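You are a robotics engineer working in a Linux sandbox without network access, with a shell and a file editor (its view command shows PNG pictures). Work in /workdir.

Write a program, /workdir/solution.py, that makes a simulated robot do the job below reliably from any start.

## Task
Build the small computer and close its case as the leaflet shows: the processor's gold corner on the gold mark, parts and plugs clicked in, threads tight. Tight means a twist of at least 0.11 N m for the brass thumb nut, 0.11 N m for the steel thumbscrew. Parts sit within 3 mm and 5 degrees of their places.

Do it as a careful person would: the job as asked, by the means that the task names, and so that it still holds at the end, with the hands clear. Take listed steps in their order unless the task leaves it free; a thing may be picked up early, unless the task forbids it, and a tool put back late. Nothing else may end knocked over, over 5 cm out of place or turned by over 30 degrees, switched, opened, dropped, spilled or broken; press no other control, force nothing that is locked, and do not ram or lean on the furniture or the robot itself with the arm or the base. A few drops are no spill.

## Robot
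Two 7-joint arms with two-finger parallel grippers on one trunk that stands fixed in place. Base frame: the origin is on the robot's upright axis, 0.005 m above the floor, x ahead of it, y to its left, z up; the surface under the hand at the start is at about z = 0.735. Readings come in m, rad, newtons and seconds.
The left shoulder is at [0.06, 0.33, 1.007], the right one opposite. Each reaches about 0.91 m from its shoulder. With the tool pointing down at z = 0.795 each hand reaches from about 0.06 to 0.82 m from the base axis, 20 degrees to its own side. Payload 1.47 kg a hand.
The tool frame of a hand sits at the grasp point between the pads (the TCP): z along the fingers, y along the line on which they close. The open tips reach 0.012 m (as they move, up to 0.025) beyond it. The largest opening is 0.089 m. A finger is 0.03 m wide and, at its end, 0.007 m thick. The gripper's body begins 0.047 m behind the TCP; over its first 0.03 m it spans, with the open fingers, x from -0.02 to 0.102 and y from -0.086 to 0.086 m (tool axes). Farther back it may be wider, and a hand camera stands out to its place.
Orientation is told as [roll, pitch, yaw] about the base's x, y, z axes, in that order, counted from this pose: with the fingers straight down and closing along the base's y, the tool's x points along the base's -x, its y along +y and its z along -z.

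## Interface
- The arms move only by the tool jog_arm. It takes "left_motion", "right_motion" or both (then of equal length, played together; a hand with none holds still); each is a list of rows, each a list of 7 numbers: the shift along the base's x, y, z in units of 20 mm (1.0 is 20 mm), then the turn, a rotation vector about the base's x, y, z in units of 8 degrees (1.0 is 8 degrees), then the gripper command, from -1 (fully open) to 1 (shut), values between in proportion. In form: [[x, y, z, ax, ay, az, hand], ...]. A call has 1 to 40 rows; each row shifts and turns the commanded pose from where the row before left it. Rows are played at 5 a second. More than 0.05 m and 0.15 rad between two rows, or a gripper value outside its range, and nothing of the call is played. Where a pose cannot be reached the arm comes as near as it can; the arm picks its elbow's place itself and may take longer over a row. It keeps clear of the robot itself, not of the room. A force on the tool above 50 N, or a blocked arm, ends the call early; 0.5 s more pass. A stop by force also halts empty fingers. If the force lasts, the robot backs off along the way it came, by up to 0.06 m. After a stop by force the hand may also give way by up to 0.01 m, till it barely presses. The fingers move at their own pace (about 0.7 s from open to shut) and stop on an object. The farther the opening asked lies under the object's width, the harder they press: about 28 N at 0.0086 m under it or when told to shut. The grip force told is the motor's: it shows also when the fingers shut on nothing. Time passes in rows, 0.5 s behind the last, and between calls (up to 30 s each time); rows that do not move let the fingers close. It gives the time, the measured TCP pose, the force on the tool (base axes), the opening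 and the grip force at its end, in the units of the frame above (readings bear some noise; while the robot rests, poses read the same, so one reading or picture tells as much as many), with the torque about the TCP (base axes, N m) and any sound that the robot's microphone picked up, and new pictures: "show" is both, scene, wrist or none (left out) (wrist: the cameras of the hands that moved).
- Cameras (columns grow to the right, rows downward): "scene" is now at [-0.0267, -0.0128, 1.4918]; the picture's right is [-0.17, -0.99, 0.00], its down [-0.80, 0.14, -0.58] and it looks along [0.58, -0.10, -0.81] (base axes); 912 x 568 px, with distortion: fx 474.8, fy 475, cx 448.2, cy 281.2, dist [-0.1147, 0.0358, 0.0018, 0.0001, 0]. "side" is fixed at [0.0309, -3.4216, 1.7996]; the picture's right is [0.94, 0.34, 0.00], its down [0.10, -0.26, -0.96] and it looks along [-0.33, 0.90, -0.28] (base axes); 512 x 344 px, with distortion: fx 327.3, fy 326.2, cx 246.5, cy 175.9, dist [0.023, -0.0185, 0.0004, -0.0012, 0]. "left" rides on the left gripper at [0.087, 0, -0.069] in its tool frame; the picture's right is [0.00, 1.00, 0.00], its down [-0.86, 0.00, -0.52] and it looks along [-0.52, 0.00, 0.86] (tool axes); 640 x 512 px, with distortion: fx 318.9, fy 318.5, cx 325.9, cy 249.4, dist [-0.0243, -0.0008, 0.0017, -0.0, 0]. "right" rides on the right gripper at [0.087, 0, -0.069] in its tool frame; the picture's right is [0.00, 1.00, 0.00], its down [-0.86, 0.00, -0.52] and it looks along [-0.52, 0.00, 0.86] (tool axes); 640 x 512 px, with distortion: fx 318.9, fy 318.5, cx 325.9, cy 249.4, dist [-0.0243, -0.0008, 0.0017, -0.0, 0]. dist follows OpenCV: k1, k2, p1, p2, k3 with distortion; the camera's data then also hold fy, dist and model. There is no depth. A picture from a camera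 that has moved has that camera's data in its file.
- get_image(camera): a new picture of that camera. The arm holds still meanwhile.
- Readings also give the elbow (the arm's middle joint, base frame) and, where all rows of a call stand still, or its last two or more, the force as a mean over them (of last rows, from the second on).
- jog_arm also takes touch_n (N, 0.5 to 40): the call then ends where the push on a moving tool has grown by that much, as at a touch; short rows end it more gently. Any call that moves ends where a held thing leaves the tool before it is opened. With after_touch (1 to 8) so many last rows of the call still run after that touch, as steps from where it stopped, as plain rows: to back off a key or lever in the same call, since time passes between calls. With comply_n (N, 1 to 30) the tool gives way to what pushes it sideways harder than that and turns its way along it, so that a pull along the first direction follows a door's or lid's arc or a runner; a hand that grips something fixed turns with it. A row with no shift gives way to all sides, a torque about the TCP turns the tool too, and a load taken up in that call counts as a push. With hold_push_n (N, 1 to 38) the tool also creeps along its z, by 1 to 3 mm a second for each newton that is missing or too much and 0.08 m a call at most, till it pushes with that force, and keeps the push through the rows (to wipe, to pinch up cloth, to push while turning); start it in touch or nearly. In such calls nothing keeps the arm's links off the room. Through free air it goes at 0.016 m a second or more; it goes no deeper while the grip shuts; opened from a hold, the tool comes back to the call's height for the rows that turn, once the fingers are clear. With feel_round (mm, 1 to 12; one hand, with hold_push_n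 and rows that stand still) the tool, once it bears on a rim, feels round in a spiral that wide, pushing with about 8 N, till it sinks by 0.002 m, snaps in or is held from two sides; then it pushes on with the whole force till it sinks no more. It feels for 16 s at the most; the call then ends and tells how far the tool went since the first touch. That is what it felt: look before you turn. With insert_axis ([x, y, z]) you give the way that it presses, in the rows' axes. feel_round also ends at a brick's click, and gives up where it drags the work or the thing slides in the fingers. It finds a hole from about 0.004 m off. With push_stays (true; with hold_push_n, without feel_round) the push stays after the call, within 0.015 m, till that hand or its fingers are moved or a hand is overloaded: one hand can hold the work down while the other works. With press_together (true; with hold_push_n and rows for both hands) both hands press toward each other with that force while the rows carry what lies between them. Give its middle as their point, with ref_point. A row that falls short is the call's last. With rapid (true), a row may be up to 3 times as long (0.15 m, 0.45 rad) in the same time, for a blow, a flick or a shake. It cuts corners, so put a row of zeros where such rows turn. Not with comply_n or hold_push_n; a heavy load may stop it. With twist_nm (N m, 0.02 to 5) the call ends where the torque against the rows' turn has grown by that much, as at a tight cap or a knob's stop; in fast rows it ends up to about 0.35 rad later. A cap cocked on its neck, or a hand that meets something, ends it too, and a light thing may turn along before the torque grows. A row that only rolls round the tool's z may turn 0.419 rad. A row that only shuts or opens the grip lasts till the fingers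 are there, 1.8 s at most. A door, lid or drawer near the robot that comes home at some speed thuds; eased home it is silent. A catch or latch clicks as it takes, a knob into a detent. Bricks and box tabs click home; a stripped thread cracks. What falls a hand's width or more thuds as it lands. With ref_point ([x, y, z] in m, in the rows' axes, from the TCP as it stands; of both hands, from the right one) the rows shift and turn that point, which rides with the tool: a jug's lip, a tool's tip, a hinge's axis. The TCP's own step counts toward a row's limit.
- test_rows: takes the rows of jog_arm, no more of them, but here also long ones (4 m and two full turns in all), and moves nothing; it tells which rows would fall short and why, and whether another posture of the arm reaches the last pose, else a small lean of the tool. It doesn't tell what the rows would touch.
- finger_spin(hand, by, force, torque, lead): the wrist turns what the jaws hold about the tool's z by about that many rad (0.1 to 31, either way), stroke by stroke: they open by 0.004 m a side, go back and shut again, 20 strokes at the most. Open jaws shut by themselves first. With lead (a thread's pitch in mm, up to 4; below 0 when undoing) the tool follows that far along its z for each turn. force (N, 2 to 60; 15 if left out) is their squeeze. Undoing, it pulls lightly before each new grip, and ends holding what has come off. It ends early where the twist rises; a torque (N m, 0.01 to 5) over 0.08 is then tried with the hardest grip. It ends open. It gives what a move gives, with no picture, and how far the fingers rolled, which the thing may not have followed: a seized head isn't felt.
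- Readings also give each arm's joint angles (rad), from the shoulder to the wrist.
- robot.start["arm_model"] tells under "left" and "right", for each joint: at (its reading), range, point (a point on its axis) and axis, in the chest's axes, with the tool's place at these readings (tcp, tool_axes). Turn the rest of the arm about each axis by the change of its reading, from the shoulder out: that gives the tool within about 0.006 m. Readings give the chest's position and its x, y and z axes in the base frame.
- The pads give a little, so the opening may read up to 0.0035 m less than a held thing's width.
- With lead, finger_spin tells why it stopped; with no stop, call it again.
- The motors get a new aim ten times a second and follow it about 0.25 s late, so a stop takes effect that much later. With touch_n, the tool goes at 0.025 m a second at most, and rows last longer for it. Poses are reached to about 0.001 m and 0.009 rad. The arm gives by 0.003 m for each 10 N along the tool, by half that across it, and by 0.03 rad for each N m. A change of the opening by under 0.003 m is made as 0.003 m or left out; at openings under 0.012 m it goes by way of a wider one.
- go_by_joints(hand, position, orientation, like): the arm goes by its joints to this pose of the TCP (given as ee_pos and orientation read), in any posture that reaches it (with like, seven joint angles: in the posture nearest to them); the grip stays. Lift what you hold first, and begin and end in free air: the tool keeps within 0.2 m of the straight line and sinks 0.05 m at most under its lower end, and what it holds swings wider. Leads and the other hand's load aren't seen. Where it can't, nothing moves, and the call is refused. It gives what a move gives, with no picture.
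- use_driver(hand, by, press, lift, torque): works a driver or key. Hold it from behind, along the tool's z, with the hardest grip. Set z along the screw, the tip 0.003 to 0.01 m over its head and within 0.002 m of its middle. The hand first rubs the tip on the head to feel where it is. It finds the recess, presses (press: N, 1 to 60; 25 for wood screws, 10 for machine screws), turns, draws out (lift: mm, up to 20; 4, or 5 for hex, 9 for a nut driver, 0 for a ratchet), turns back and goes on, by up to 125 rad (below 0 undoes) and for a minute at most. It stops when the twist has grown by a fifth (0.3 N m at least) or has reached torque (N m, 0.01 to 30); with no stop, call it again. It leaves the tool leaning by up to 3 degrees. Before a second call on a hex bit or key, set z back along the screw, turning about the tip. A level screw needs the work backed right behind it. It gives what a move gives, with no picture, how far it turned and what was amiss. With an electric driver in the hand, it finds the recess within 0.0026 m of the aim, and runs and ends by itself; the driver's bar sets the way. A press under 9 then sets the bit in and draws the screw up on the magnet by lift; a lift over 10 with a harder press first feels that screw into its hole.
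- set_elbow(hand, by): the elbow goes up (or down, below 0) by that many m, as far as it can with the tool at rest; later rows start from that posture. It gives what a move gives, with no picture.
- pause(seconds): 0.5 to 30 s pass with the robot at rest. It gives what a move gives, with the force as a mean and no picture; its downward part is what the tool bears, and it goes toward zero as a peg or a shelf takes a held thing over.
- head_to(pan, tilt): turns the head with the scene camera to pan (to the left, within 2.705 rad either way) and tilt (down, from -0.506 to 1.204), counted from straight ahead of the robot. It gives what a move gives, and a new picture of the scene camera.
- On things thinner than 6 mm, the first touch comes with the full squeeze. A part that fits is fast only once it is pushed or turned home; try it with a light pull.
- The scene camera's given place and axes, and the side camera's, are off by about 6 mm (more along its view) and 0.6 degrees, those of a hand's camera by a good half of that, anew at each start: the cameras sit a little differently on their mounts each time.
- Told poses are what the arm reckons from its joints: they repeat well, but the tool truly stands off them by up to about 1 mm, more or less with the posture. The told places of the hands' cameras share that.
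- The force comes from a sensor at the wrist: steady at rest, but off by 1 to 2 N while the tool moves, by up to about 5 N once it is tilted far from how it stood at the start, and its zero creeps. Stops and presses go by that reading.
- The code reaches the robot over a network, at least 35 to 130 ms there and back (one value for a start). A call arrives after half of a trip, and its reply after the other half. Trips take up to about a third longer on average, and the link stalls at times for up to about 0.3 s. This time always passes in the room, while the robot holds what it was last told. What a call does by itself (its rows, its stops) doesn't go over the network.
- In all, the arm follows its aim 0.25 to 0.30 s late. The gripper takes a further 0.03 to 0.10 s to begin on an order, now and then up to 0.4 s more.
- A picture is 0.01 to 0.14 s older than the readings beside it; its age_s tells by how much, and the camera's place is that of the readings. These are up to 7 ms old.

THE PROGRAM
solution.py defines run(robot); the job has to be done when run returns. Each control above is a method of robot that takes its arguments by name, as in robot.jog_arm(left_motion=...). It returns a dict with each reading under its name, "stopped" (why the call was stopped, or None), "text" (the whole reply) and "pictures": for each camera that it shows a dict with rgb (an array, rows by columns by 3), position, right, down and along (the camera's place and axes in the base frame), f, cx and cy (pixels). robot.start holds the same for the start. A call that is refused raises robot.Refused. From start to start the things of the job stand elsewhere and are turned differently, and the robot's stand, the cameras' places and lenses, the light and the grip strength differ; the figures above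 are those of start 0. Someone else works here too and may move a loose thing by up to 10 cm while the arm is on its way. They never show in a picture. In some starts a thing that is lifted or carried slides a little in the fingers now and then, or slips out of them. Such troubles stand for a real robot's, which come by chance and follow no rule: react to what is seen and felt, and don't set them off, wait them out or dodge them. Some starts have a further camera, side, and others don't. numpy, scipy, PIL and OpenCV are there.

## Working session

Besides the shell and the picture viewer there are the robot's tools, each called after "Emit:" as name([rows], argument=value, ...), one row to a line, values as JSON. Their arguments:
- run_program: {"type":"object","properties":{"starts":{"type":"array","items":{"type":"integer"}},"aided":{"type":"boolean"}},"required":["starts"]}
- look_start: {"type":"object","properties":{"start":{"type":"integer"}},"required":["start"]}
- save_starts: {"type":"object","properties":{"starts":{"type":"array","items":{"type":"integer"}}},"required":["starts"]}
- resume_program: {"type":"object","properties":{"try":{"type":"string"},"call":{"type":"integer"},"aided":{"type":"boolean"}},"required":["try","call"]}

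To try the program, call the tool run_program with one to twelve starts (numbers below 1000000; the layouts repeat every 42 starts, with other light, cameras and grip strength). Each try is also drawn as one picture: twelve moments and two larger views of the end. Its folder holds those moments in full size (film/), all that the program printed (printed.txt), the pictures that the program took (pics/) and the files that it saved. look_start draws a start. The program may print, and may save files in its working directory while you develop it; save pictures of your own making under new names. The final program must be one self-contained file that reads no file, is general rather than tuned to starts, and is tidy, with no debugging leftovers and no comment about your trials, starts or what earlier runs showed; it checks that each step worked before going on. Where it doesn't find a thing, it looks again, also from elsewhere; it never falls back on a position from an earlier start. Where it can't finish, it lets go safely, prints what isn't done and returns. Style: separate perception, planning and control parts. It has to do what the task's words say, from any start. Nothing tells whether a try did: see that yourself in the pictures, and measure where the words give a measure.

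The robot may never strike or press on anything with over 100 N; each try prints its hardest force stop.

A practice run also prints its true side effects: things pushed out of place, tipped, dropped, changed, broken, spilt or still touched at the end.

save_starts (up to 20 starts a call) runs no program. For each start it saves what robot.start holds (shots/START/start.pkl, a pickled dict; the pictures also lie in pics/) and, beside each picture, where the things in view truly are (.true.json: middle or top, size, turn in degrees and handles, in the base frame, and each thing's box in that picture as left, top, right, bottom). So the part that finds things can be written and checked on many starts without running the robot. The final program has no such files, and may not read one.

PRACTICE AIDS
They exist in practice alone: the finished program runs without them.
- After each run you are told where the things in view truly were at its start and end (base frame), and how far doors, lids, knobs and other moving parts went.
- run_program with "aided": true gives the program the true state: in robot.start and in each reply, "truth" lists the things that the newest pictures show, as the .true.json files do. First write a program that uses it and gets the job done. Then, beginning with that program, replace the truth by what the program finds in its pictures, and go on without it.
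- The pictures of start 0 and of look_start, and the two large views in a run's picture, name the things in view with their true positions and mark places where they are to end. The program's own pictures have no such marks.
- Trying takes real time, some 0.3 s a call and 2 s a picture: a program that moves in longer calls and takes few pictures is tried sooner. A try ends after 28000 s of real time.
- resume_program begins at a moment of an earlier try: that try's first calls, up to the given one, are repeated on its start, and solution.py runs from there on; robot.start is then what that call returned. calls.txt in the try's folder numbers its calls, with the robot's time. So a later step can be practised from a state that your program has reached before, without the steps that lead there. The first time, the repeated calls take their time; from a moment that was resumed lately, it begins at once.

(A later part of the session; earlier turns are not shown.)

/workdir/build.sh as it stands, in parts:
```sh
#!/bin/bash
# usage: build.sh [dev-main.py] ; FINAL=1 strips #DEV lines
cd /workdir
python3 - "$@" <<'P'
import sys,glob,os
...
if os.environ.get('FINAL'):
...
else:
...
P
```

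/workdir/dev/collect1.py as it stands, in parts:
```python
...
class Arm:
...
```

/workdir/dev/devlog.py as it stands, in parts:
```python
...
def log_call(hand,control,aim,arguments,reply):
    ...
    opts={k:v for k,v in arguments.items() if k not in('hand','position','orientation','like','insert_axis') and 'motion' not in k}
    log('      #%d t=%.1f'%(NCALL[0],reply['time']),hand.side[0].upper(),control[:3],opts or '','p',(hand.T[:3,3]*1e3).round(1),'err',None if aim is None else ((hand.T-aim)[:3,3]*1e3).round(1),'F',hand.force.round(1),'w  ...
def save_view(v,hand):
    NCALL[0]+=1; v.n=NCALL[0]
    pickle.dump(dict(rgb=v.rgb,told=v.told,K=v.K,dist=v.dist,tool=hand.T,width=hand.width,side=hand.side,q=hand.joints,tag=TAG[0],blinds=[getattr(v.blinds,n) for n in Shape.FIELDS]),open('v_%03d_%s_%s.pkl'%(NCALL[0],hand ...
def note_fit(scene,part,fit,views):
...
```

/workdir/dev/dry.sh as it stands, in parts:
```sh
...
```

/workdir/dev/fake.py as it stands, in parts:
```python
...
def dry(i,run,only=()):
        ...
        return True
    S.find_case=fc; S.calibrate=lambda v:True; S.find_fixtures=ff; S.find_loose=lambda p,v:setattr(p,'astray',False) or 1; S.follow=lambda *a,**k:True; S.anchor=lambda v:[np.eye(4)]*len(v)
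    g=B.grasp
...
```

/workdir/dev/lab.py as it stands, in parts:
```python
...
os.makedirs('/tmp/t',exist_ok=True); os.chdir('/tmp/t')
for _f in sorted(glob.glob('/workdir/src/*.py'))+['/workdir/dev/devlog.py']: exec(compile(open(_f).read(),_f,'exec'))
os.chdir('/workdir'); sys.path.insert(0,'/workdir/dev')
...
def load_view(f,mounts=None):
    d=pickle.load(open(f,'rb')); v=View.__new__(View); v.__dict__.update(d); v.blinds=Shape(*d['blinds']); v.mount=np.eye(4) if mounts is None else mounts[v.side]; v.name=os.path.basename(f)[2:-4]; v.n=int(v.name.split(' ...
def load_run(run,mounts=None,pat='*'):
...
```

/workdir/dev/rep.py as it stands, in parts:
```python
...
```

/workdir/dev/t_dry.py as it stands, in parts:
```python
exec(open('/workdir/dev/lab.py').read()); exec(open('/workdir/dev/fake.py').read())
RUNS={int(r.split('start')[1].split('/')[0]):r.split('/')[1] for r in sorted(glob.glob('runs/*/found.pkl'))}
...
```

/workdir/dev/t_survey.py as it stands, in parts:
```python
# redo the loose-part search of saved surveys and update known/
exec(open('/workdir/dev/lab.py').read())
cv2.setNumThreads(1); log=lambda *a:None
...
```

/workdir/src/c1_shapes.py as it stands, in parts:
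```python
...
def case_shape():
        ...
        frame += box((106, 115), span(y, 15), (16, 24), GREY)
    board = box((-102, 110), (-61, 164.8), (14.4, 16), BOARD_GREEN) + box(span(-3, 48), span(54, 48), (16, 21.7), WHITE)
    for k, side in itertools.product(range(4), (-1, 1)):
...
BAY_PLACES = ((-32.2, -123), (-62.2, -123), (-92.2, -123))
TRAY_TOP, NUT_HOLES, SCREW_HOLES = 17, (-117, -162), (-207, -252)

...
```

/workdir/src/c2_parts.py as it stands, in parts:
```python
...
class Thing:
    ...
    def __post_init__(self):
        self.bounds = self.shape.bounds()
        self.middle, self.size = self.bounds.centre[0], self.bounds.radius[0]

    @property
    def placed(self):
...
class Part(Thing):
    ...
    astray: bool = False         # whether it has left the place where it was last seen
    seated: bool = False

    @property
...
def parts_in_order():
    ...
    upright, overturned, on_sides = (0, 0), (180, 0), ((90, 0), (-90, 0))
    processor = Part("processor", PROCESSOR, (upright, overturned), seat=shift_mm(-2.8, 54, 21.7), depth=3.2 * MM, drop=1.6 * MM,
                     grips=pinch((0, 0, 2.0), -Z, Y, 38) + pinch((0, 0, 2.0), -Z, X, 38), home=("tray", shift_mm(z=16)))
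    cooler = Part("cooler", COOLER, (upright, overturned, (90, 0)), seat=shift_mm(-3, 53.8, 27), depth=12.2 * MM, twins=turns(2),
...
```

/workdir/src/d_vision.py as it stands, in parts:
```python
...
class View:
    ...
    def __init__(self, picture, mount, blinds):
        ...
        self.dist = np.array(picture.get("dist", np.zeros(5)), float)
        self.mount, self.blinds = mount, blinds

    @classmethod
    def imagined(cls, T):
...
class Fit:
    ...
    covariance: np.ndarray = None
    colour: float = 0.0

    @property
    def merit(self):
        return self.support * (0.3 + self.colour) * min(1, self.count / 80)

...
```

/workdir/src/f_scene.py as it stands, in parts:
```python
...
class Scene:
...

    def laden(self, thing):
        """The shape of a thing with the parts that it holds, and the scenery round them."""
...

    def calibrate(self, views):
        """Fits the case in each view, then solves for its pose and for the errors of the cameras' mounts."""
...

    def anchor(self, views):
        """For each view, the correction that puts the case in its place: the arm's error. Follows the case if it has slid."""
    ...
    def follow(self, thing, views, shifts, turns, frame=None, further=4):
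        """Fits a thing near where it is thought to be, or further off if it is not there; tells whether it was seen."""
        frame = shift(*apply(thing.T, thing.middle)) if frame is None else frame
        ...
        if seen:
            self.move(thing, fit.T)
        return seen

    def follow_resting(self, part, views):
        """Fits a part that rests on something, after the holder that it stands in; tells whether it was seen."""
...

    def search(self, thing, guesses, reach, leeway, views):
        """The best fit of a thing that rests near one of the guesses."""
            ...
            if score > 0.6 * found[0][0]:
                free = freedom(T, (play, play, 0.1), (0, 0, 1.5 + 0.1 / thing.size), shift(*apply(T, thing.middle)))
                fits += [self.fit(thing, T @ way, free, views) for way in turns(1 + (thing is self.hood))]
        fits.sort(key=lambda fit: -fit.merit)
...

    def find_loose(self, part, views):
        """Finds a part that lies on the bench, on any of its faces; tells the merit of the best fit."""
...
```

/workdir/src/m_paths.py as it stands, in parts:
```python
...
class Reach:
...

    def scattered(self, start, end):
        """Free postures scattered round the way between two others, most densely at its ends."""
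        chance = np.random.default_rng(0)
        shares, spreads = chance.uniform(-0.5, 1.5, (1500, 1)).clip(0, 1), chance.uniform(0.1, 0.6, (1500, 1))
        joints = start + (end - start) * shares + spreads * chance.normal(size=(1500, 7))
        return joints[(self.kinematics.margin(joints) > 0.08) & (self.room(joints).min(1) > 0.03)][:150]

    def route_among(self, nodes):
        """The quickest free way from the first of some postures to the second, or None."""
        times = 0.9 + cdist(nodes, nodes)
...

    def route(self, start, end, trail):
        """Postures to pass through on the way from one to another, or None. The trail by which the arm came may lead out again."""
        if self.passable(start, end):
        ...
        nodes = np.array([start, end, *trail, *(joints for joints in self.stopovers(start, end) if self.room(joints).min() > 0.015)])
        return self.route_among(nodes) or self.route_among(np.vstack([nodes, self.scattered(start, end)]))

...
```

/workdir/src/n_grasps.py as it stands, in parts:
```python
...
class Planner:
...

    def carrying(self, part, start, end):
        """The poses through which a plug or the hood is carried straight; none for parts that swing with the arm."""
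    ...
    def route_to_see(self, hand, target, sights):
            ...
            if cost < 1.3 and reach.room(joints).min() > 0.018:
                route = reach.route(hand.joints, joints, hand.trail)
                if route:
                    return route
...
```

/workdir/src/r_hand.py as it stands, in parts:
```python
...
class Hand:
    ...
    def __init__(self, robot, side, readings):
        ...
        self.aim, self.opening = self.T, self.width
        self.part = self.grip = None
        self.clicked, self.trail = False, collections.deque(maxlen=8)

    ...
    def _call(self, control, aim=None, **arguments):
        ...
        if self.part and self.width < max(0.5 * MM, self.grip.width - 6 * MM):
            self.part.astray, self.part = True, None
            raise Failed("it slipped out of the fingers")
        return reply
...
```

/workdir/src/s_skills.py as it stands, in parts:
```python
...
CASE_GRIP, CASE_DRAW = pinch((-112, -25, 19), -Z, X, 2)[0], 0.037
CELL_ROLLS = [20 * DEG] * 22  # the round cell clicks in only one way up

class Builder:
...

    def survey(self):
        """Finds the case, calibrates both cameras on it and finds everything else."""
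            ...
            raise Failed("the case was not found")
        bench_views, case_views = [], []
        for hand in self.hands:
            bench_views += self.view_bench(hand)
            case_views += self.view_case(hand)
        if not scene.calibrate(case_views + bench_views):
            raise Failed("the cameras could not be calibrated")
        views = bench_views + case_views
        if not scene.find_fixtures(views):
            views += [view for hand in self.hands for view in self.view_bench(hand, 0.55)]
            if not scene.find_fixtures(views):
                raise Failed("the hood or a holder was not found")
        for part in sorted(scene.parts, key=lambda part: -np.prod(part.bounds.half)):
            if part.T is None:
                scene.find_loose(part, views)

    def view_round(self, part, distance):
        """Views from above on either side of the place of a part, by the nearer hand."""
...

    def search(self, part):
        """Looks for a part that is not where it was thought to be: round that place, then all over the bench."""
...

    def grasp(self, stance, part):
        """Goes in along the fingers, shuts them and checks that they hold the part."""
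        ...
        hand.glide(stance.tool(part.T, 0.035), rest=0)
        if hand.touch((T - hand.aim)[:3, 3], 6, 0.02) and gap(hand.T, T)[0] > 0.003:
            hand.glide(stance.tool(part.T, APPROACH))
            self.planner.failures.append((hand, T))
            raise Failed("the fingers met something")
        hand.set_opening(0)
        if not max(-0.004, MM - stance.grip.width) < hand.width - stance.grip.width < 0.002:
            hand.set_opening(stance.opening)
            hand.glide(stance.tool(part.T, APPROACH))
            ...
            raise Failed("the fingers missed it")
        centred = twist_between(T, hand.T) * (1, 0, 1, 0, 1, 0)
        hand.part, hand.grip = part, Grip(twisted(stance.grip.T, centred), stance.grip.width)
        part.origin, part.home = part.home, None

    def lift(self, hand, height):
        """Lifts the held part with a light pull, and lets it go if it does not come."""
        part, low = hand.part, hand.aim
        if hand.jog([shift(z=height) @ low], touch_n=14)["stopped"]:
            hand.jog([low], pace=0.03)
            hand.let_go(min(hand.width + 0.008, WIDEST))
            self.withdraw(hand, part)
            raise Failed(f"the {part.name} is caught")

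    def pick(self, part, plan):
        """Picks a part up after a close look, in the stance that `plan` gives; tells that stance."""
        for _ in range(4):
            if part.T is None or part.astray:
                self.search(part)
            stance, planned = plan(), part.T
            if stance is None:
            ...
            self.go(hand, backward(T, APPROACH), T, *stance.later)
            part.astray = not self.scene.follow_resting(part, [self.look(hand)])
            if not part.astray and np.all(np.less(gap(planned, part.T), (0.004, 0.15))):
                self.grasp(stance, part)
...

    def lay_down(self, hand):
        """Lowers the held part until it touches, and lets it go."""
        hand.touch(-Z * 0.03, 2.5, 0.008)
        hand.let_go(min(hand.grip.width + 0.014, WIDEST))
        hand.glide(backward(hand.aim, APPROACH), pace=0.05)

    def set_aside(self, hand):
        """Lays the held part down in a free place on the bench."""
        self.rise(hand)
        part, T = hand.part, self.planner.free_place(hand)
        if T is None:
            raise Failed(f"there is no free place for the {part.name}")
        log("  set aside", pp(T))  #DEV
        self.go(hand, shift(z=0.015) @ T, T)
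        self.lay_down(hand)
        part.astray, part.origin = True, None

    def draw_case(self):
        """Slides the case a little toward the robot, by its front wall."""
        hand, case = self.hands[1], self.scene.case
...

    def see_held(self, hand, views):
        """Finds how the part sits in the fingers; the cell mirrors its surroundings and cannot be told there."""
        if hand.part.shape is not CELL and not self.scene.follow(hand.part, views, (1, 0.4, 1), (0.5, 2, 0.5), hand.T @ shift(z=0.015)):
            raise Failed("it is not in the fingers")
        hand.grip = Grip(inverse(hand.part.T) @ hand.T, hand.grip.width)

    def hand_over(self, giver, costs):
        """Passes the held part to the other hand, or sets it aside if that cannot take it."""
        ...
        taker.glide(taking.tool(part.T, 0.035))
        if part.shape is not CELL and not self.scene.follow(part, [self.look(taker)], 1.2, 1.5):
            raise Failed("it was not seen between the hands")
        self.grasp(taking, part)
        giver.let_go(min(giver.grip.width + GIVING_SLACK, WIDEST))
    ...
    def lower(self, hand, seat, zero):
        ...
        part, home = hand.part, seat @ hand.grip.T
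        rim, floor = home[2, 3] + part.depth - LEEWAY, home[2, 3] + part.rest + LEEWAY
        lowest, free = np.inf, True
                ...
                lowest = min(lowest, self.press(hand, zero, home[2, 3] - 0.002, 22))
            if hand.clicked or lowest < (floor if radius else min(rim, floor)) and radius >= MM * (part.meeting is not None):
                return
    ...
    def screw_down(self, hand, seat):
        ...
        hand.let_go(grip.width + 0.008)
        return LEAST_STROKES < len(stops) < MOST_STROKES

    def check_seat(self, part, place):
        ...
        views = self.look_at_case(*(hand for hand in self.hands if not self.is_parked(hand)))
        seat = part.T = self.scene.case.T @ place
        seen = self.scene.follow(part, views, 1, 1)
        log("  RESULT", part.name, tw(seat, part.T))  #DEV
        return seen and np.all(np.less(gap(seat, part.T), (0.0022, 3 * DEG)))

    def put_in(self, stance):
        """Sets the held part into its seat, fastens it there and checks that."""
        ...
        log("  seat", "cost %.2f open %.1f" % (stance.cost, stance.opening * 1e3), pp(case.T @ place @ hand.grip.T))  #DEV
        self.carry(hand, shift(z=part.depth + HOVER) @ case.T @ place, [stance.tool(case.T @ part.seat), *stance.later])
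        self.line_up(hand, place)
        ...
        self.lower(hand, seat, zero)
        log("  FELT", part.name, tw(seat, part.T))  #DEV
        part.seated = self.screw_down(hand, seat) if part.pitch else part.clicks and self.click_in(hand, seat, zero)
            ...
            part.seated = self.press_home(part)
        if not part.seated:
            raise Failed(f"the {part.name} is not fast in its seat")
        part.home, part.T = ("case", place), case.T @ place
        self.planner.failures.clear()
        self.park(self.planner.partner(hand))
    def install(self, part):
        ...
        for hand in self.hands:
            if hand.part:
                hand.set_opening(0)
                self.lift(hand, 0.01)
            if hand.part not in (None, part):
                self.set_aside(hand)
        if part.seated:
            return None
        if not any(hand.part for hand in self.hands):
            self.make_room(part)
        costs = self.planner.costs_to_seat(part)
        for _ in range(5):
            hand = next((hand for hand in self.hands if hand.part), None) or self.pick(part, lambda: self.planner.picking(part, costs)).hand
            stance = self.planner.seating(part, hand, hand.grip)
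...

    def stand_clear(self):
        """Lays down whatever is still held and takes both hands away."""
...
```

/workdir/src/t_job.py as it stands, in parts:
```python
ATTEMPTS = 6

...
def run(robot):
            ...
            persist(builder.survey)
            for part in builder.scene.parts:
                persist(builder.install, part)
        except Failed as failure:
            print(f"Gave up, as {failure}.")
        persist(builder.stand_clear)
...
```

View /tmp/m.png

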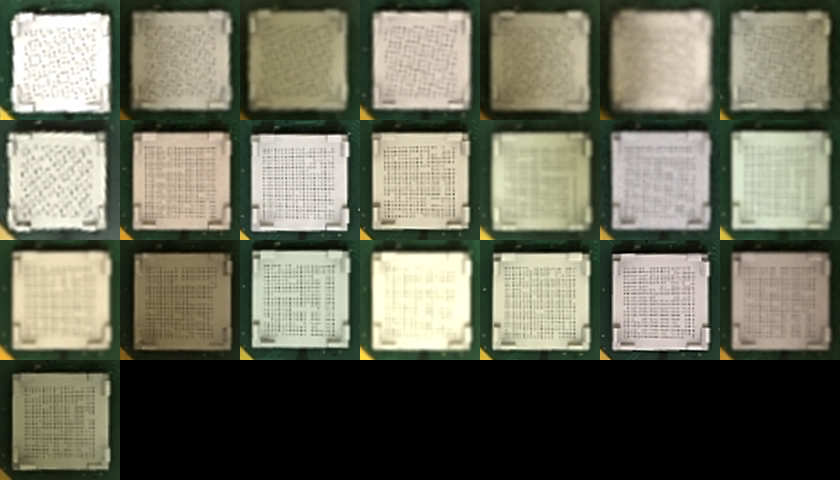

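```bash
cd /workdir && cat > /tmp/ed.py <<'E'
exec(open('/workdir/dev/rep.py').read())
f='src/f_scene.py'
between(f,'    def calibrate(self, views):','    def anchor(self, views):','''    def calibrate(self, views, shifts, turns):
        """Fits the case in each view, then solves for its pose and for the errors of the cameras' mounts."""
        mounts = list({id(view.mount): view.mount for view in views}.values())
        ground = FLOOR.at(shift(z=self.level))
        ground.colour = BENCH.colour
        fits = [fit_shape(CASE, self.case.T, freedom(self.case.T, shifts, turns), [view], ground, 5, 2) for view in views]
        usable = [(view, fit) for view, fit in zip(views, fits) if fit.count > 300 and fit.support > 0.4]
        arm_error = np.diag(np.repeat((0.35 * MM, 0.04 * DEG), 3) ** 2)
        weights = [np.linalg.cholesky(np.linalg.inv(9 * fit.covariance + arm_error)).T for _, fit in usable]

        def residuals(unknown):
            case, errors = twisted(self.case.T, unknown[:6]), unknown[6:].reshape(-1, 6)
            mount_of = {id(mount): twisted(np.eye(4), error) for mount, error in zip(mounts, errors)}
            apart = [case[2, :2] / (0.03 * DEG), (errors / np.repeat((8 * MM, 0.5 * DEG), 3)).ravel()]
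            for (view, fit), weight in zip(usable, weights):
                seen = view.told @ mount_of[id(view.mount)] @ inverse(view.T) @ fit.T
                apart.append(weight @ twist_between(case, seen))
                if view.touch is not None:
                    apart.append((apply(inverse(seen), view.touch)[2:] - BOARD_TOP * MM) / (0.1 * MM))
            return np.concatenate(apart)

        solution = least_squares(residuals, np.zeros(6 + 6 * len(mounts)), loss="soft_l1", x_scale=MM)
        log("calibrate", len(usable), np.array([f.support for f in fits]), "touch", np.array([apply(inverse(f.T), v.touch)[2] * 1e3 - 16 for v, f in usable if v.touch is not None]), "rms", np.sqrt(np.mean(solution.fun ** 2)).round(2), solution.x * 1e3)  #DEV
        self.case.T = twisted(self.case.T, solution.x[:6])
        for mount, error in zip(mounts, solution.x[6:].reshape(-1, 6)):
            mount[:] = twisted(np.eye(4), error)
        return all(sum(view.mount is mount for view, _ in usable) >= 4 for mount in mounts)

    def fit(self, thing, guess, free, views, tries=1):
        shape, scenery = self.laden(thing)
        views = clearest_views(views, shape.at(guess), scenery)
        fit = fit_shape(shape, guess, free, views, scenery, min(1.6 + 35 * thing.size, 6), tries)
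        fit.colour = colour_agreement(shape.at(fit.T), views, scenery)
        fit.doubts = sum(gap(T, fit.T)[0] < 0.006 for T in thing.misses)
        return fit

''')
rep(f,'''or further off if it is not there; tells whether it was seen."""''','''or further off if it is not there; tells its support, or 0 if it is not seen."""''')
rep(f,'''            self.move(thing, fit.T)
        return seen
''','''            self.move(thing, fit.T)
        return fit.support * seen
''')
between(f,'    def follow_resting(self, part, views):','    def search(self, thing','''    def is_perched(self, thing, T):
        """Whether a loose thing would lie on something other than the bench, and so perhaps aslant."""
        return thing.shape.at(T).corners()[:, 2].min() > self.level + 0.003

    def follow_resting(self, part, views):
        """Fits a part that rests on something, after the holder that it stands in; tells its support."""
        holder = self.holder_of(part)
        if holder not in (None, self.case) and not self.follow(holder, views, (1, 1, 0), (0, 0, 0.4)):
            return 0
        height, tilt = (1.5, 3) if not holder and self.is_perched(part, part.T) else (0.3, 0.1)
        return self.follow(part, views, (1.5, 1.5, height), (tilt, tilt, 0.05 / part.size), further=(4, 4, 1, 1, 1, 4))

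    def settle(self, part, views):
        """Lets a loose part tilt or rise, if that fits the views clearly better."""
        frame = shift(*apply(part.T, part.middle))
        level, free = (self.fit(part, part.T, freedom(part.T, *play, frame), views, 3)
                       for play in (((2, 2, 0.1), (0, 0, 3)), (2, (4, 4, 3))))
        log("    settle", part.name, "%.2f %.2f" % (level.support, free.support), tw(part.T, level.T), tw(part.T, free.T))  #DEV
        part.T = free.T if free.support > level.support + 0.08 else level.T

    def orient(self, part, views):
        """Tells by its markings which way round a part lies whose outline does not show that."""
        if part.shape is FAN or part.shape is PROCESSOR:
            ways, marks = (FAN_TURNS, fan_likeness) if part.shape is FAN else (turns(4), gold_likeness)
            scenery = self.scenery(part)
            log("    orient", np.array([sum(marks(part.T @ way, view, scenery) for view in views) for way in ways]))  #DEV
            best = max(ways, key=lambda way: sum(marks(part.T @ way, view, scenery) for view in views))
            part.T, part.home = part.T @ best, part.home and (part.home[0], part.home[1] @ best)

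''')
rep(f,'''                free = freedom(T, (play, play, 0.1), (0, 0, 1.5 + 0.1 / thing.size), shift(*apply(T, thing.middle)))
''','''                height, tilt = (4, 7) if self.is_perched(thing, T) else (0.1, 0)
                free = freedom(T, (play, play, height), (tilt, tilt, 1.5 + 0.1 / thing.size), shift(*apply(T, thing.middle)))
''')
s=open(f).read(); s=s[:s.index('    def find_loose(self')]+'''    def bench_spots(self, part, views):
        """The places on the bench that have a part's colours."""
        hiding = Shape.join([TRUNK, self.scenery(part, self.bench)[1:]])
        height = part.shape.at(part.rests()[0]).centre[:, 2].max()
        grid = apply(self.bench.T, np.dstack(np.broadcast_arrays(*np.ogrid[0:0.6:0.003, -1.24:-0.01:0.003], height)))
        return colour_spots(part.shape, np.median(part.bounds.half), grid, views, hiding, 10 if part.pitch else 6) - height * Z

    def ledges(self, part, spacing):
        """The places on other things onto which a part may have fallen."""
        scenery, patch = self.scenery(part), spacing * np.mgrid[-0.5:0.5:5j, -0.5:0.5:5j, 0:1].reshape(3, -1).T
        for x, y in apply(part.T, part.middle)[:2] + spacing * np.mgrid[-2:3, -2:3].reshape(2, -1).T:
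            height = 3 - np.percentile(scenery.cast(np.array((x, y, 3)), unit(patch + (self.level - 3) * Z))[0], 35)
            if height > self.level + 0.003:
                yield x, y, height

    def fit_at_home(self, part, views):
        """The fit of a part in its holder, which is looked for first."""
        holder = self.holder_of(part)
        if not holder or holder is not self.case and not self.find_near(holder, [holder.T], 90, views):
            return Fit(None)
        T = holder.T @ part.home[1]
        fit = self.fit(part, T, freedom(T, 1.2, 1.5), views, 2)
        log("  at home", part.name, "s%.2f c%.2f n%d" % (fit.support, fit.colour, fit.count), tw(T, fit.T))  #DEV
        fit.support += -0.1 if holder is self.case else 0.1
        return fit

    def find(self, part, views):
        """Finds a part in its holder, or on any of its faces on the bench or where it has fallen; tells the merit of the best fit."""
        best = at_home = self.fit_at_home(part, views)
        rests, reach = [shift(*-apply(rest, part.middle)[:2]) @ rest for rest in part.rests()], 0.8 * min(part.size, 0.025)
        for places, thorough in ((self.bench_spots(part, views), 2), (list(self.ledges(part, 2 * reach)) if part.fallen else [], 1)):
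            for count, rest in enumerate(rests):
                if count < thorough or best.merit < SURE_MERIT:
                    fit = self.search(part, [shift(*place) @ rest for place in places], reach, 180, views)
                    best = fit if fit.merit > best.merit + 0.08 * (best is at_home or thorough < 2) else best
        if best.merit > LEAST_MERIT:
            part.T, part.astray = best.T, best.merit < SURE_MERIT
            if best is not at_home:
                part.home = None
                self.settle(part, views)
            self.orient(part, views)
        return best.merit

    def place_of(self, part, leeway):
        """The pose in the case at which a part lies, if that is its seat; None otherwise."""
        places = [part.seat @ twin for twin in part.twins]
        return next((place for place in places if np.all(np.less(gap(self.case.T @ place, part.T), leeway))), None)
'''
open(f,'w').write(s)

f='src/d_vision.py'
rep(f,'''        self.mount, self.blinds = mount, blinds
''','''        self.mount, self.blinds = mount, blinds
        self.touch = None  # where the finger tips were, if they touched the board meanwhile
''')
rep(f,'''    colour: float = 0.0

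''','''    colour: float = 0.0
    doubts: int = 0

''')
rep(f,'min(1, self.count / 80)','min(1, self.count / 80) * 0.85 ** self.doubts')
f='src/c1_shapes.py'
rep(f,'(14.4, 16), BOARD_GREEN','(14.4, BOARD_TOP), BOARD_GREEN')
rep(f,'TRAY_TOP, NUT_HOLES, SCREW_HOLES = 17,','BOARD_TOP, TRAY_TOP, NUT_HOLES, SCREW_HOLES = 16, 17,')
f='src/c2_parts.py'
rep(f,'''self.bounds.radius[0]
''','''self.bounds.radius[0]
        self.misses = []  # the poses at which the fingers did not get hold of it
''')
rep(f,'''    seated: bool = False
''','''    fallen: bool = False         # whether it may lie on other things
    engaged: bool = False        # whether it was found to be on its thread already
    seated: bool = False
''')
rep(f,'''drop=1.6 * MM,
                     grips=pinch((0, 0, 2.0), -Z, Y, 38) + pinch((0, 0, 2.0), -Z, X, 38), home=("tray", shift_mm(z=16)))''',
'''drop=2.4 * MM,
                     grips=[grip for z, cost in ((2, 0), (3.6, 4)) for closing in (Y, X) for grip in pinch((0, 0, z), -Z, closing, 38, cost)],
                     home=("tray", shift_mm(z=16)))''')
f='src/r_hand.py'
rep(f,'''            self.part.astray, self.part = True, None
''','''            self.part.astray, self.part.fallen, self.part = True, True, None
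''')
rep(f,'''        self.part = self.grip = None
''','''        self.part, self.grip, self.fumbles = None, None, 0
''')
f='src/m_paths.py'
between(f,'    def scattered(self','    def route_among','''    def scattered(self, start, end):
        """Easy, free postures scattered round the way between two others, most densely at its ends."""
        chance = np.random.default_rng(0)
        shares, spreads = chance.uniform(-0.5, 1.5, (2000, 1)).clip(0, 1), chance.uniform(0.1, 0.45, (2000, 1))
        joints = start + (end - start) * shares + spreads * chance.normal(size=(2000, 7))
        easy = self.strain(joints) < 0.4 + self.strain(np.array([start, end])).max()
        return joints[easy & (self.kinematics.margin(joints) > 0.08) & (self.room(joints).min(1) > 0.045)][:150]

''')
rep(f,'def route(self, start, end, trail):','def route(self, start, end, trail, roundabout=True):')
rep(f,'''        return self.route_among(nodes) or self.route_among(np.vstack([nodes, self.scattered(start, end)]))''',
'''        return self.route_among(nodes) or roundabout and self.route_among(np.vstack([nodes, self.scattered(start, end)]))''')
rep(f,'''from one to another, or None. The trail''','''from one to another, if any. The trail''')
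rep('src/n_grasps.py','''route = reach.route(hand.joints, joints, hand.trail)
                if route:''','''route = reach.route(hand.joints, joints, hand.trail, roundabout=False)
                if route:''')

f='src/s_skills.py'
rep(f,'''CELL_ROLLS =''','''BOARD_TOUCH = pinch((-78, 35, BOARD_TOP), -Z, Y, 0)[0]
IN_PLACE = (0.0022, 3 * DEG)
CELL_ROLLS =''')
rep(f,'''    def survey(self):''','''    def view_touching(self, hand):
        """A view of the case while the finger tips touch its board: it ties the camera to the fingers."""
        T = self.scene.case.T @ BOARD_TOUCH.T
        self.park(self.planner.partner(hand))
        self.go(hand, backward(T, 0.012), T)
        touched = hand.touch(-Z * 0.02, 2.5, 0.006)
        view = self.look(hand)
        view.touch = apply(hand.T, Z * tip_reach(0)) if touched else None
        return view

    def survey(self):''')
between(f,'        bench_views, case_views = [], []','        if not scene.find_fixtures(views):\n            views +=','''        views = [view for hand in self.hands for view in self.view_bench(hand) + self.view_case(hand)]
        if not (scene.calibrate(views, (7, 7, 8), (0.3, 0.3, 2))
                and scene.calibrate(views + [self.view_touching(hand) for hand in self.hands[::-1]], 1.5, 0.2)):
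            raise Failed("the cameras could not be calibrated")
''')
rep(f,'''                scene.find_loose(part, views)

''','''                scene.find(part, views)
            else:
                scene.orient(part, views)

''')
between(f,'    def search(self, part):','    def grasp(self','''    def search(self, part, views=()):
        """Looks for a part that is not where it was thought to be: round that place, then all over the bench."""
        part.home, part.origin = part.home or part.origin, None
        scene, views = self.scene, list(views)
        if part.T is not None:
            views += self.view_round(part, 0.33)
            if part is scene.hood and not part.home and scene.find_near(part, [flat_pose(*part.T[:2, 3], scene.level, yaw_of(part.T))], 90, views):
                part.astray = False
                return
            if scene.find(part, views) > SURE_MERIT:
                return
        distance = next(self.search_distances)
        views += [view for hand in self.hands for view in self.view_bench(hand, distance)]
        merit = scene.find(part, views)
        if LEAST_MERIT < merit < SURE_MERIT:
            merit = scene.find(part, views + self.view_round(part, 0.24))
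        part.astray = merit < LEAST_MERIT
        if part.astray:
            part.misses.clear()
            raise Failed(f"the {part.name} was not found")

    def back_off(self, hand, part, reason):
        """Gives up a grasp, and notes that it failed."""
        self.planner.failures.append((hand, hand.aim))
        part.misses.append(part.T)
        part.astray = True
        hand.jog([backward(hand.aim, APPROACH)], touch_n=7)
        raise Failed(reason)

''')
between(f,'        if hand.touch((T - hand.aim)[:3, 3], 6, 0.02) and gap','        centred = twist','''        if hand.touch((T - hand.aim)[:3, 3], 6, 0.02) and gap(hand.T, T)[0] > 0.003:
            self.back_off(hand, part, "the fingers met something")
        hand.set_opening(0)
        if not max(-0.004, MM - stance.grip.width) < hand.width - stance.grip.width < 0.002:
            hand.set_opening(stance.opening)
            self.back_off(hand, part, "the fingers missed it")
''')
rep(f,'''        hand.part, hand.grip = part, Grip(twisted(stance.grip.T, centred), stance.grip.width)
        part.origin, part.home = part.home, None
''','''        hand.part, hand.grip, hand.fumbles = part, Grip(twisted(stance.grip.T, centred), stance.grip.width), 0
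        part.origin, part.home = part.home, None
''')
between(f,'    def lift(self, hand, height):','    def pick(self','''    def lift(self, hand, height):
        """Lifts the held part with a light pull. If it does not come, it is on its thread already or else it is let go."""
        part, low = hand.part, hand.aim
        part.engaged = False
        if hand.jog([shift(z=height) @ low], touch_n=14)["stopped"]:
            hand.jog([low], pace=0.03)
            part.engaged = part.pitch and self.scene.place_of(part, (0.008, 0.4)) is not None
            if not part.engaged:
                hand.let_go(min(hand.width + 0.008, WIDEST))
                self.back_off(hand, part, f"the {part.name} is caught")

''')
rep(f,'''        for _ in range(4):
            if part.T is None or part.astray:
                self.search(part)
''','''        views = []
        for least_support in (0.46, 0.42, 0, 0):
            if part.T is None or part.astray:
                self.search(part, views)
''')
rep(f,'''            part.astray = not self.scene.follow_resting(part, [self.look(hand)])
''','''            views = [self.look(hand)]
            part.astray = self.scene.follow_resting(part, views) <= least_support * (not part.home)
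''')
between(f,'    def lay_down(self, hand):','    def draw_case','''    def lay_down(self, hand):
        """Lowers the held part until it touches, and lets it go."""
        hand.touch(-Z * 0.25, 2.5, 0.008)
        hand.let_go(min(hand.grip.width + 0.014, WIDEST))
        hand.jog([backward(hand.aim, APPROACH)], touch_n=7)

    def set_aside(self, hand):
        """Lays the held part down in a free place on the bench, or where it is if it cannot be taken there."""
        part, T = hand.part, None
        if part.meeting is None and part is not self.scene.hood:
            self.rise(hand)
            T = self.planner.free_place(hand)
        if T is not None:
            log("  set aside", pp(T))  #DEV
            self.go(hand, shift(z=0.015) @ T, T)
        self.lay_down(hand)
        part.astray, part.fallen, part.origin = True, T is None, None

''')
between(f,'    def see_held(self','    def hand_over','''    def see_held(self, hand, views):
        """Finds how the part sits in the fingers, if the views show that; the cell mirrors its surroundings and cannot be told there."""
        if hand.part.shape is not CELL:
            self.scene.follow(hand.part, views, (1, 0.4, 1), (0.5, 2, 0.5), hand.T @ shift(z=0.015))
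        hand.grip = Grip(inverse(hand.part.T) @ hand.T, hand.grip.width)

''')
rep(f,'''        if part.shape is not CELL and not self.scene.follow(part, [self.look(taker)], 1.2, 1.5):
            raise Failed("it was not seen between the hands")
''','''        if part.shape is not CELL:
            self.scene.follow(part, [self.look(taker)], 1.2, 1.5)
''')
rep(f,'home[2, 3] + part.rest + LEEWAY','home[2, 3] + part.rest + part.drop + LEEWAY')
rep(f,'''if hand.clicked or lowest < (floor if radius else min(rim, floor)) and radius >= MM * (part.meeting is not None):''',
'''if hand.clicked or lowest < floor and (radius > MM or lowest < rim and part.meeting is None):''')
rep(f,'return LEAST_STROKES < len(stops) < MOST_STROKES','return LEAST_STROKES * (not part.engaged) < len(stops) < MOST_STROKES')
between(f,'        seat = part.T = self.scene.case.T @ place','    def put_in','''        part.T = self.scene.case.T @ place
        support = self.scene.follow(part, views, 1, 1)
        log("  RESULT", part.name, tw(self.scene.case.T @ place, part.T))  #DEV
        return support > 0.4 and self.scene.place_of(part, IN_PLACE) is not None

''')
between(f,'        self.carry(hand, shift(z=part.depth + HOVER)','        log("  FELT"','''        if not part.engaged:
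            self.carry(hand, shift(z=part.depth + HOVER) @ case.T @ place, [stance.tool(case.T @ part.seat), *stance.later])
            self.line_up(hand, place)
        seat, zero, hand.clicked, part.origin = case.T @ place, hand.force, False, ("case", shift(z=part.rest) @ place)
        if not part.engaged:
            self.lower(hand, seat, zero)
''')
rep(f,'''        if not part.seated:
            raise Failed(f"the {part.name} is not fast''','''        if not part.seated:
            part.astray = part.fallen = True
            raise Failed(f"the {part.name} is not fast''')
between(f,'''            if hand.part:
                hand.set_opening(0)
                self.lift''','        costs = self.planner.costs_to_seat(part)\n        for _ in range(5)','''            if hand.part:
                hand.fumbles += 1
                hand.set_opening(0)
                self.lift(hand, 0.01)
            if hand.part and (hand.part is not part or hand.fumbles > 2 and not (part.engaged or self.planner.carrying(part, part.T, part.T))):
                self.set_aside(hand)
        if not part.seated and not any(hand.part for hand in self.hands):
            self.make_room(part)
            part.seated = not part.rest and self.scene.place_of(part, IN_PLACE) is not None
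        if part.seated:
            return None
''')
rep('src/t_job.py','ATTEMPTS = 6','ATTEMPTS = 10')
rep('dev/fake.py','S.calibrate=lambda v:True','S.calibrate=lambda *v:True; S.orient=lambda *a:None')
rep('dev/fake.py','S.find_loose=','S.find=')
rep('dev/devlog.py',"""    log('      #%d t=%.1f'""","""    if 'like' in arguments and np.abs(hand.joints-arguments['like']).max()>0.12: extra['UNLIKE']=(hand.joints-arguments['like']).round(2).tolist()
    log('      #%d t=%.1f'""")
rep('dev/devlog.py',"dict(rgb=v.rgb,","dict(touch=None,rgb=v.rgb,")
rep('dev/lab.py',"v=View.__new__(View);","v=View.__new__(View); v.touch=None;")
E
python3 /tmp/ed.py && ./build.sh && python3 - <<'E'
exec(open('/workdir/dev/lab.py').read())
print(BOARD_TOUCH.T)
E
grep -n "find_loose" src/*.py dev/*.py | cut -c1-100
```

```text
[[-1.    0.   -0.   -0.08]
 [ 0.    1.   -0.    0.04]
 [ 0.   -0.   -1.    0.04]
 [ 0.    0.    0.    1.  ]]
dev/t_survey.py:12:        m=S.find_loose(p,V); o+=' %s %.2f'%(p.name[-4:],m)
```

```bash
cd /workdir && cat > /tmp/ed.py <<'E'
exec(open('/workdir/dev/rep.py').read())
f='src/f_scene.py'
s=open(f).read(); s=s[:s.index('\n    def place_of(self')]; open(f,'w').write(s)
rep(f,'''    def laden(self, thing):''','''    def nearest_place(self, part):
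        """Of the poses in the case that seat a part, the one nearest to how it stands."""
        return min((part.seat @ twin for twin in part.twins), key=lambda place: gap(self.case.T @ place, part.T)[1])

    def is_in_place(self, part, distance=0.0022, angle=3 * DEG):
        return np.all(np.less(gap(self.case.T @ self.nearest_place(part), part.T), (distance, angle)))

    def laden(self, thing):''')
rep(f,'freedom(T, 1.2, 1.5), views, 2)','freedom(T, 1.5, 1.5), views, 2)')
f='src/s_skills.py'
rep(f,'IN_PLACE = (0.0022, 3 * DEG)\n','')
rep(f,'self.scene.place_of(part, (0.008, 0.4)) is not None','self.scene.is_in_place(part, 0.008, 0.4)')
rep(f,'support > 0.4 and self.scene.place_of(part, IN_PLACE) is not None','support > 0.4 and self.scene.is_in_place(part)')
rep(f,'shift(z=part.rest) @ place)','shift(z=part.rest / 2) @ place)')
rep(f,'part.origin, part.home = part.home, None\n\n    def lift','part.origin, part.home, part.fallen = part.home, None, False\n\n    def lift')
between(f,'''        part.home, part.T = ("case", place), case.T @ place''','    def stand_clear','''
    def take_stock(self, part):
        """Makes sure of what the hands hold after a failure, and of where a part is."""
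        for hand in self.hands:
            if hand.part:
                hand.fumbles += 1
                hand.set_opening(0)
                self.lift(hand, 0.01)
            if hand.part and (hand.part is not part or hand.fumbles > 2 and self.planner.is_free(part)):
                self.set_aside(hand)
        if not part.seated and (part.T is None or part.astray):
            self.search(part)
            part.seated = not part.rest and self.scene.is_in_place(part)

    def bring_in(self, part):
        """Takes a part to its seat, from where it lies or from the hand that has it."""
        if not any(hand.part for hand in self.hands):
            self.make_room(part)
        costs = self.planner.costs_to_seat(part)
        for _ in range(5):
            hand = next((hand for hand in self.hands if hand.part), None) or self.pick(part, lambda: self.planner.picking(part, costs)).hand
            stance = self.planner.seating(part, hand, hand.grip)
            if stance:
                return self.put_in(stance)
            self.hand_over(hand, costs)
        raise Failed(f"no grip was found that can seat the {part.name}")

    def install(self, part):
        self.take_stock(part)
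        if not part.seated:
            self.bring_in(part)
        part.home, part.astray = ("case", self.scene.nearest_place(part)), False
        self.scene.move(self.scene.case, self.scene.case.T)
        self.planner.failures.clear()

''')
rep(f,'''            raise Failed(f"the {part.name} is not fast in its seat")
''','''            raise Failed(f"the {part.name} is not fast in its seat")
        self.park(self.planner.partner(hand))
''')
rep(f,'if part.meeting is None and part is not self.scene.hood:\n            self.rise','if self.planner.is_free(part):\n            self.rise')
rep('src/n_grasps.py','''    def carrying(self''','''    def is_free(self, part):
        """Whether a part can be swung about with the arm."""
        return part.meeting is None and part is not self.scene.hood and not part.engaged

    def carrying(self''')
E
python3 /tmp/ed.py && ./build.sh && sed -n '/def put_in/,/def take_stock/p' src/s_skills.py; (dev/dry.sh 3 12 > /tmp/d1.txt & dev/dry.sh 5 14 > /tmp/d2.txt; wait; cat /tmp/d1.txt /tmp/d2.txt | grep -E "==|FAILED|GAVEUP|set aside" | cut -c1-250)
```

```text
    def put_in(self, stance):
        """Sets the held part into its seat, fastens it there and checks that."""
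        hand, part, case = stance.hand, stance.hand.part, self.scene.case
        place = part.seat @ stance.twin
        log("  seat", "cost %.2f open %.1f" % (stance.cost, stance.opening * 1e3), pp(case.T @ place @ hand.grip.T))  #DEV
        if not part.engaged:
            self.carry(hand, shift(z=part.depth + HOVER) @ case.T @ place, [stance.tool(case.T @ part.seat), *stance.later])
            self.line_up(hand, place)
        seat, zero, hand.clicked, part.origin = case.T @ place, hand.force, False, ("case", shift(z=part.rest / 2) @ place)
        if not part.engaged:
            self.lower(hand, seat, zero)
        log("  FELT", part.name, tw(seat, part.T))  #DEV
        part.seated = self.screw_down(hand, seat) if part.pitch else part.clicks and self.click_in(hand, seat, zero)
        hand.let_go(min(stance.opening, hand.grip.width + 0.012))
        self.withdraw(hand, part)
        in_place = self.check_seat(part, place)
        if not part.rest:
            part.seated = in_place
        elif part.clicks and not hand.clicked:
            part.seated = False
            part.seated = self.press_home(part)
        if not part.seated:
            part.astray = part.fallen = True
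            raise Failed(f"the {part.name} is not fast in its seat")
        self.park(self.planner.partner(hand))

    def take_stock(self, part):
==start 3Traceback (most recent call last): File "/workdir/dev/t_dry.py", line 3, in <module> for i in if a.isdigit()]: print('
==start',i); dry(i,None, if not a.isdigit()]) ~~~^^^^^^^^^^^^^^^^^^^^^^^^^^^^^^^^^^^^^^^^^^^^^^^^^^^^^ File "<string>", line 40, in dry File "/workdir/src/s_skills.py", line 120, in survey and scene.calibrate(views + ], 1.5, 0.2)): ~~~~~~~~~~~~~~~~~~
==start 5Traceback (most recent call last): File "/workdir/dev/t_dry.py", line 3, in <module> for i in if a.isdigit()]: print('
==start',i); dry(i,None, if not a.isdigit()]) ~~~^^^^^^^^^^^^^^^^^^^^^^^^^^^^^^^^^^^^^^^^^^^^^^^^^^^^^ File "<string>", line 40, in dry File "/workdir/src/s_skills.py", line 120, in survey and scene.calibrate(views + ], 1.5, 0.2)): ~~~~~~~~~~~~~~~~~~
```

```bash
cd /workdir && tail -12 /tmp/dry_3.out | cut -c1-200; cat > /tmp/t.py <<'E'
exec(open('/workdir/dev/lab.py').read()); exec(open('/workdir/dev/fake.py').read())
log=lambda *a:None
for i in range(0,22):
    B,S,P,p=state(i); o=[]
    for h in B.hands:
        r=P.reach(h)
        for g in pinch((-78,35,16),-Z,Y,0)+pinch((-78,35,16),-Z,X,0):
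            T=S.case.T@g.T; o.append(r.posture([r.above(T),backward(T,.012),T],h.joints)[1])
    print(i,np.array(o))
E
python3 /tmp/t.py
```

```text
    for i in [int(a) for a in sys.argv[1:] if a.isdigit()]: print('== start',i); dry(i,None,[a for a in sys.argv[1:] if not a.isdigit()])
                                                                                 ~~~^^^^^^^^^^^^^^^^^^^^^^^^^^^^^^^^^^^^^^^^^^^^^^^^^^^^^
  File "<string>", line 40, in dry
  File "/workdir/src/s_skills.py", line 120, in survey
    and scene.calibrate(views + [self.view_touching(hand) for hand in self.hands[::-1]], 1.5, 0.2)):
                                 ~~~~~~~~~~~~~~~~~~^^^^^^
  File "/workdir/src/s_skills.py", line 104, in view_touching
    self.go(hand, backward(T, 0.012), T)
    ~~~~~~~^^^^^^^^^^^^^^^^^^^^^^^^^^^^^
  File "/workdir/src/s_skills.py", line 49, in go
    raise Failed(f"the {hand.side} arm has no free way")
Failed: the right arm has no free way
0 [0.14 0.07 0.12 0.07 0.11 0.07 0.05 0.15]
1 [0.13 0.07 0.13 0.07 0.12 0.07 0.06 0.15]
2 [0.12 0.07 0.14 0.07 0.14 0.05 0.06 0.12]
3 [0.13 0.08 0.15 0.07 0.12 0.07 0.06 0.14]
4 [0.12 0.07 0.14 0.06 0.13 0.06 0.06 0.13]
5 [0.14 0.06 0.12 0.06 0.12 0.06 0.06 0.14]
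6 [0.14 0.07 0.13 0.07 0.11 0.07 0.06 0.15]
7 [0.12 0.07 0.14 0.07 0.13 0.06 0.06 0.13]
8 [0.15 0.06 0.11 0.07 0.11 0.07 0.06 0.14]
9 [0.11 0.07 0.15 0.07 0.14 0.06 0.06 0.13]
10 [0.12 0.07 0.15 0.07 0.14 0.06 0.06 0.13]
11 [0.14 0.06 0.12 0.06 0.11 0.07 0.06 0.15]
12 [0.14 0.06 0.12 0.06 0.11 0.07 0.06 0.15]
13 [0.13 0.07 0.15 0.07 0.13 0.06 0.06 0.13]
14 [0.14 0.06 0.12 0.06 0.11 0.07 0.06 0.15]
15 [0.12 0.07 0.14 0.07 0.13 0.05 0.05 0.13]
16 [0.14 0.07 0.13 0.07 0.11 0.07 0.06 0.15]
17 [0.13 0.07 0.15 0.07 0.12 0.07 0.06 0.15]
18 [0.13 0.07 0.13 0.07 0.12 0.07 0.06 0.15]
19 [0.12 0.08 0.15 0.08 0.13 0.08 0.07 0.15]
20 [0.12 0.07 0.14 0.07 0.13 0.06 0.06 0.14]
21 [0.12 0.07 0.14 0.06 0.13 0.06 0.06 0.13]
```

```bash
cd /workdir && cat > /tmp/ed.py <<'E'
exec(open('/workdir/dev/rep.py').read())
rep('src/f_scene.py','''        self.case.T = twisted(self.case.T, solution.x[:6])
''','''        change = twisted(self.case.T, solution.x[:6]) @ inverse(self.case.T)
        for thing in self.things:
            thing.T = None if thing.T is None else change @ thing.T
''')
f='src/s_skills.py'
between(f,'        if not (scene.calibrate(views, (7, 7, 8)','        for part in sorted(scene.parts','''        if not scene.calibrate(views, (7, 7, 8), (0.3, 0.3, 2)):
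            raise Failed("the cameras could not be calibrated")
        if not scene.find_fixtures(views):
            views += [view for hand in self.hands for view in self.view_bench(hand, 0.55)]
            if not scene.find_fixtures(views):
                raise Failed("the hood or a holder was not found")
        scene.calibrate(views + [self.view_touching(hand) for hand in self.hands[::-1]], 1.5, 0.2)
''')
E
python3 /tmp/ed.py && ./build.sh; (dev/dry.sh 3 12 > /tmp/d1.txt & dev/dry.sh 5 14 > /tmp/d2.txt; wait; cat /tmp/d1.txt /tmp/d2.txt | grep -E "==|FAILED|GAVEUP|set aside" | cut -c1-250)
```

```text
==start 3views 18
==start 12views 18
 hood pick left 20 cost 5.87 width 18.0 open 35.9 set aside pick right 1 cost 1.23 width 17.4 open 35.3 seat cost 0.16 open 35.3 
==start 5views 18
 hood draw case pick right 20 cost 13.92 width 18.0 open 35.9 set aside pick right 0 cost 1.23 width 17.4 open 35.3 seat cost 0.17 open 35.3 
==start 14views 18
 hood pick left 20 cost 7.09 width 10.0 open 18.8 set aside pick right 0 cost 1.13 width 17.4 open 35.3 seat cost 0.17 open 35.3 
```

```bash
cd /workdir && cat > dev/full.py <<'E'
def _wrap():
    N=int(os.getcwd().split('start')[-1]); sv,ins=Builder.survey,Builder.install
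    def survey(B):
        sv(B); M={h.side:h.mount for h in B.hands}; F=[t.T for t in B.scene.things]
        pickle.dump((M,B.scene.case.T),open('cal.pkl','wb')); pickle.dump(F,open('found.pkl','wb'))
        pickle.dump((M,F),open('known.pkl','wb')); pickle.dump({k:v for k,v in B.hands[0].robot.start.items() if k!='pictures'},open('known_start.pkl','wb'))
    def install(B,part):
        TAG[0]=part.name.replace(' ','-'); log('PART',part.name,'cpu %.0f'%time.process_time()); return ins(B,part)
    Builder.survey,Builder.install=survey,install
_wrap()
E
cat > dev/keep.sh <<'E'
#!/bin/bash
# copies the surveys of a run into known/
for d in /workdir/runs/$1_start*; do n=${d##*start}; [ -f $d/known.pkl ] && cp $d/known.pkl /workdir/known/$n.pkl && cp $d/known_start.pkl /workdir/known/${n}_start.pkl; done
E
chmod +x dev/keep.sh
python3 - <<'E'
exec(open('/workdir/dev/rep.py').read())
rep('/workdir/src/t_job.py','''            for part in builder.scene.parts:
                persist(builder.install, part)
''','''            for part in builder.scene.parts:
                if GO_ON: go_on(builder, part); continue  #DEV
                persist(builder.install, part)
''')
open('/workdir/dev/devlog.py','a').write('''GO_ON=True
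def go_on(B,part):
    try: persist(B.install,part)
    except Stuck: raise
    except Exception as x:
        print('FAILED',part.name,repr(x)[:80]); log('GAVE UP',traceback.format_exc())
        for h in B.hands:
            if h.part:
                B.look(h)
                try: persist(B.set_aside,h)
                except Failed: h.let_go(h.width+0.01); h.jog([shift(z=0.05)@h.aim])
''')
open('/workdir/dev/full.py','a').write('ATTEMPTS=5\n')
E
./build.sh dev/full.py
```

```text
Traceback (most recent call last):
  File "<stdin>", line 2, in <module>
  File "<string>", line 2, in rep
FileNotFoundError: [Errno 2] No such file or directory: '/workdir//workdir/src/t_job.py'
```

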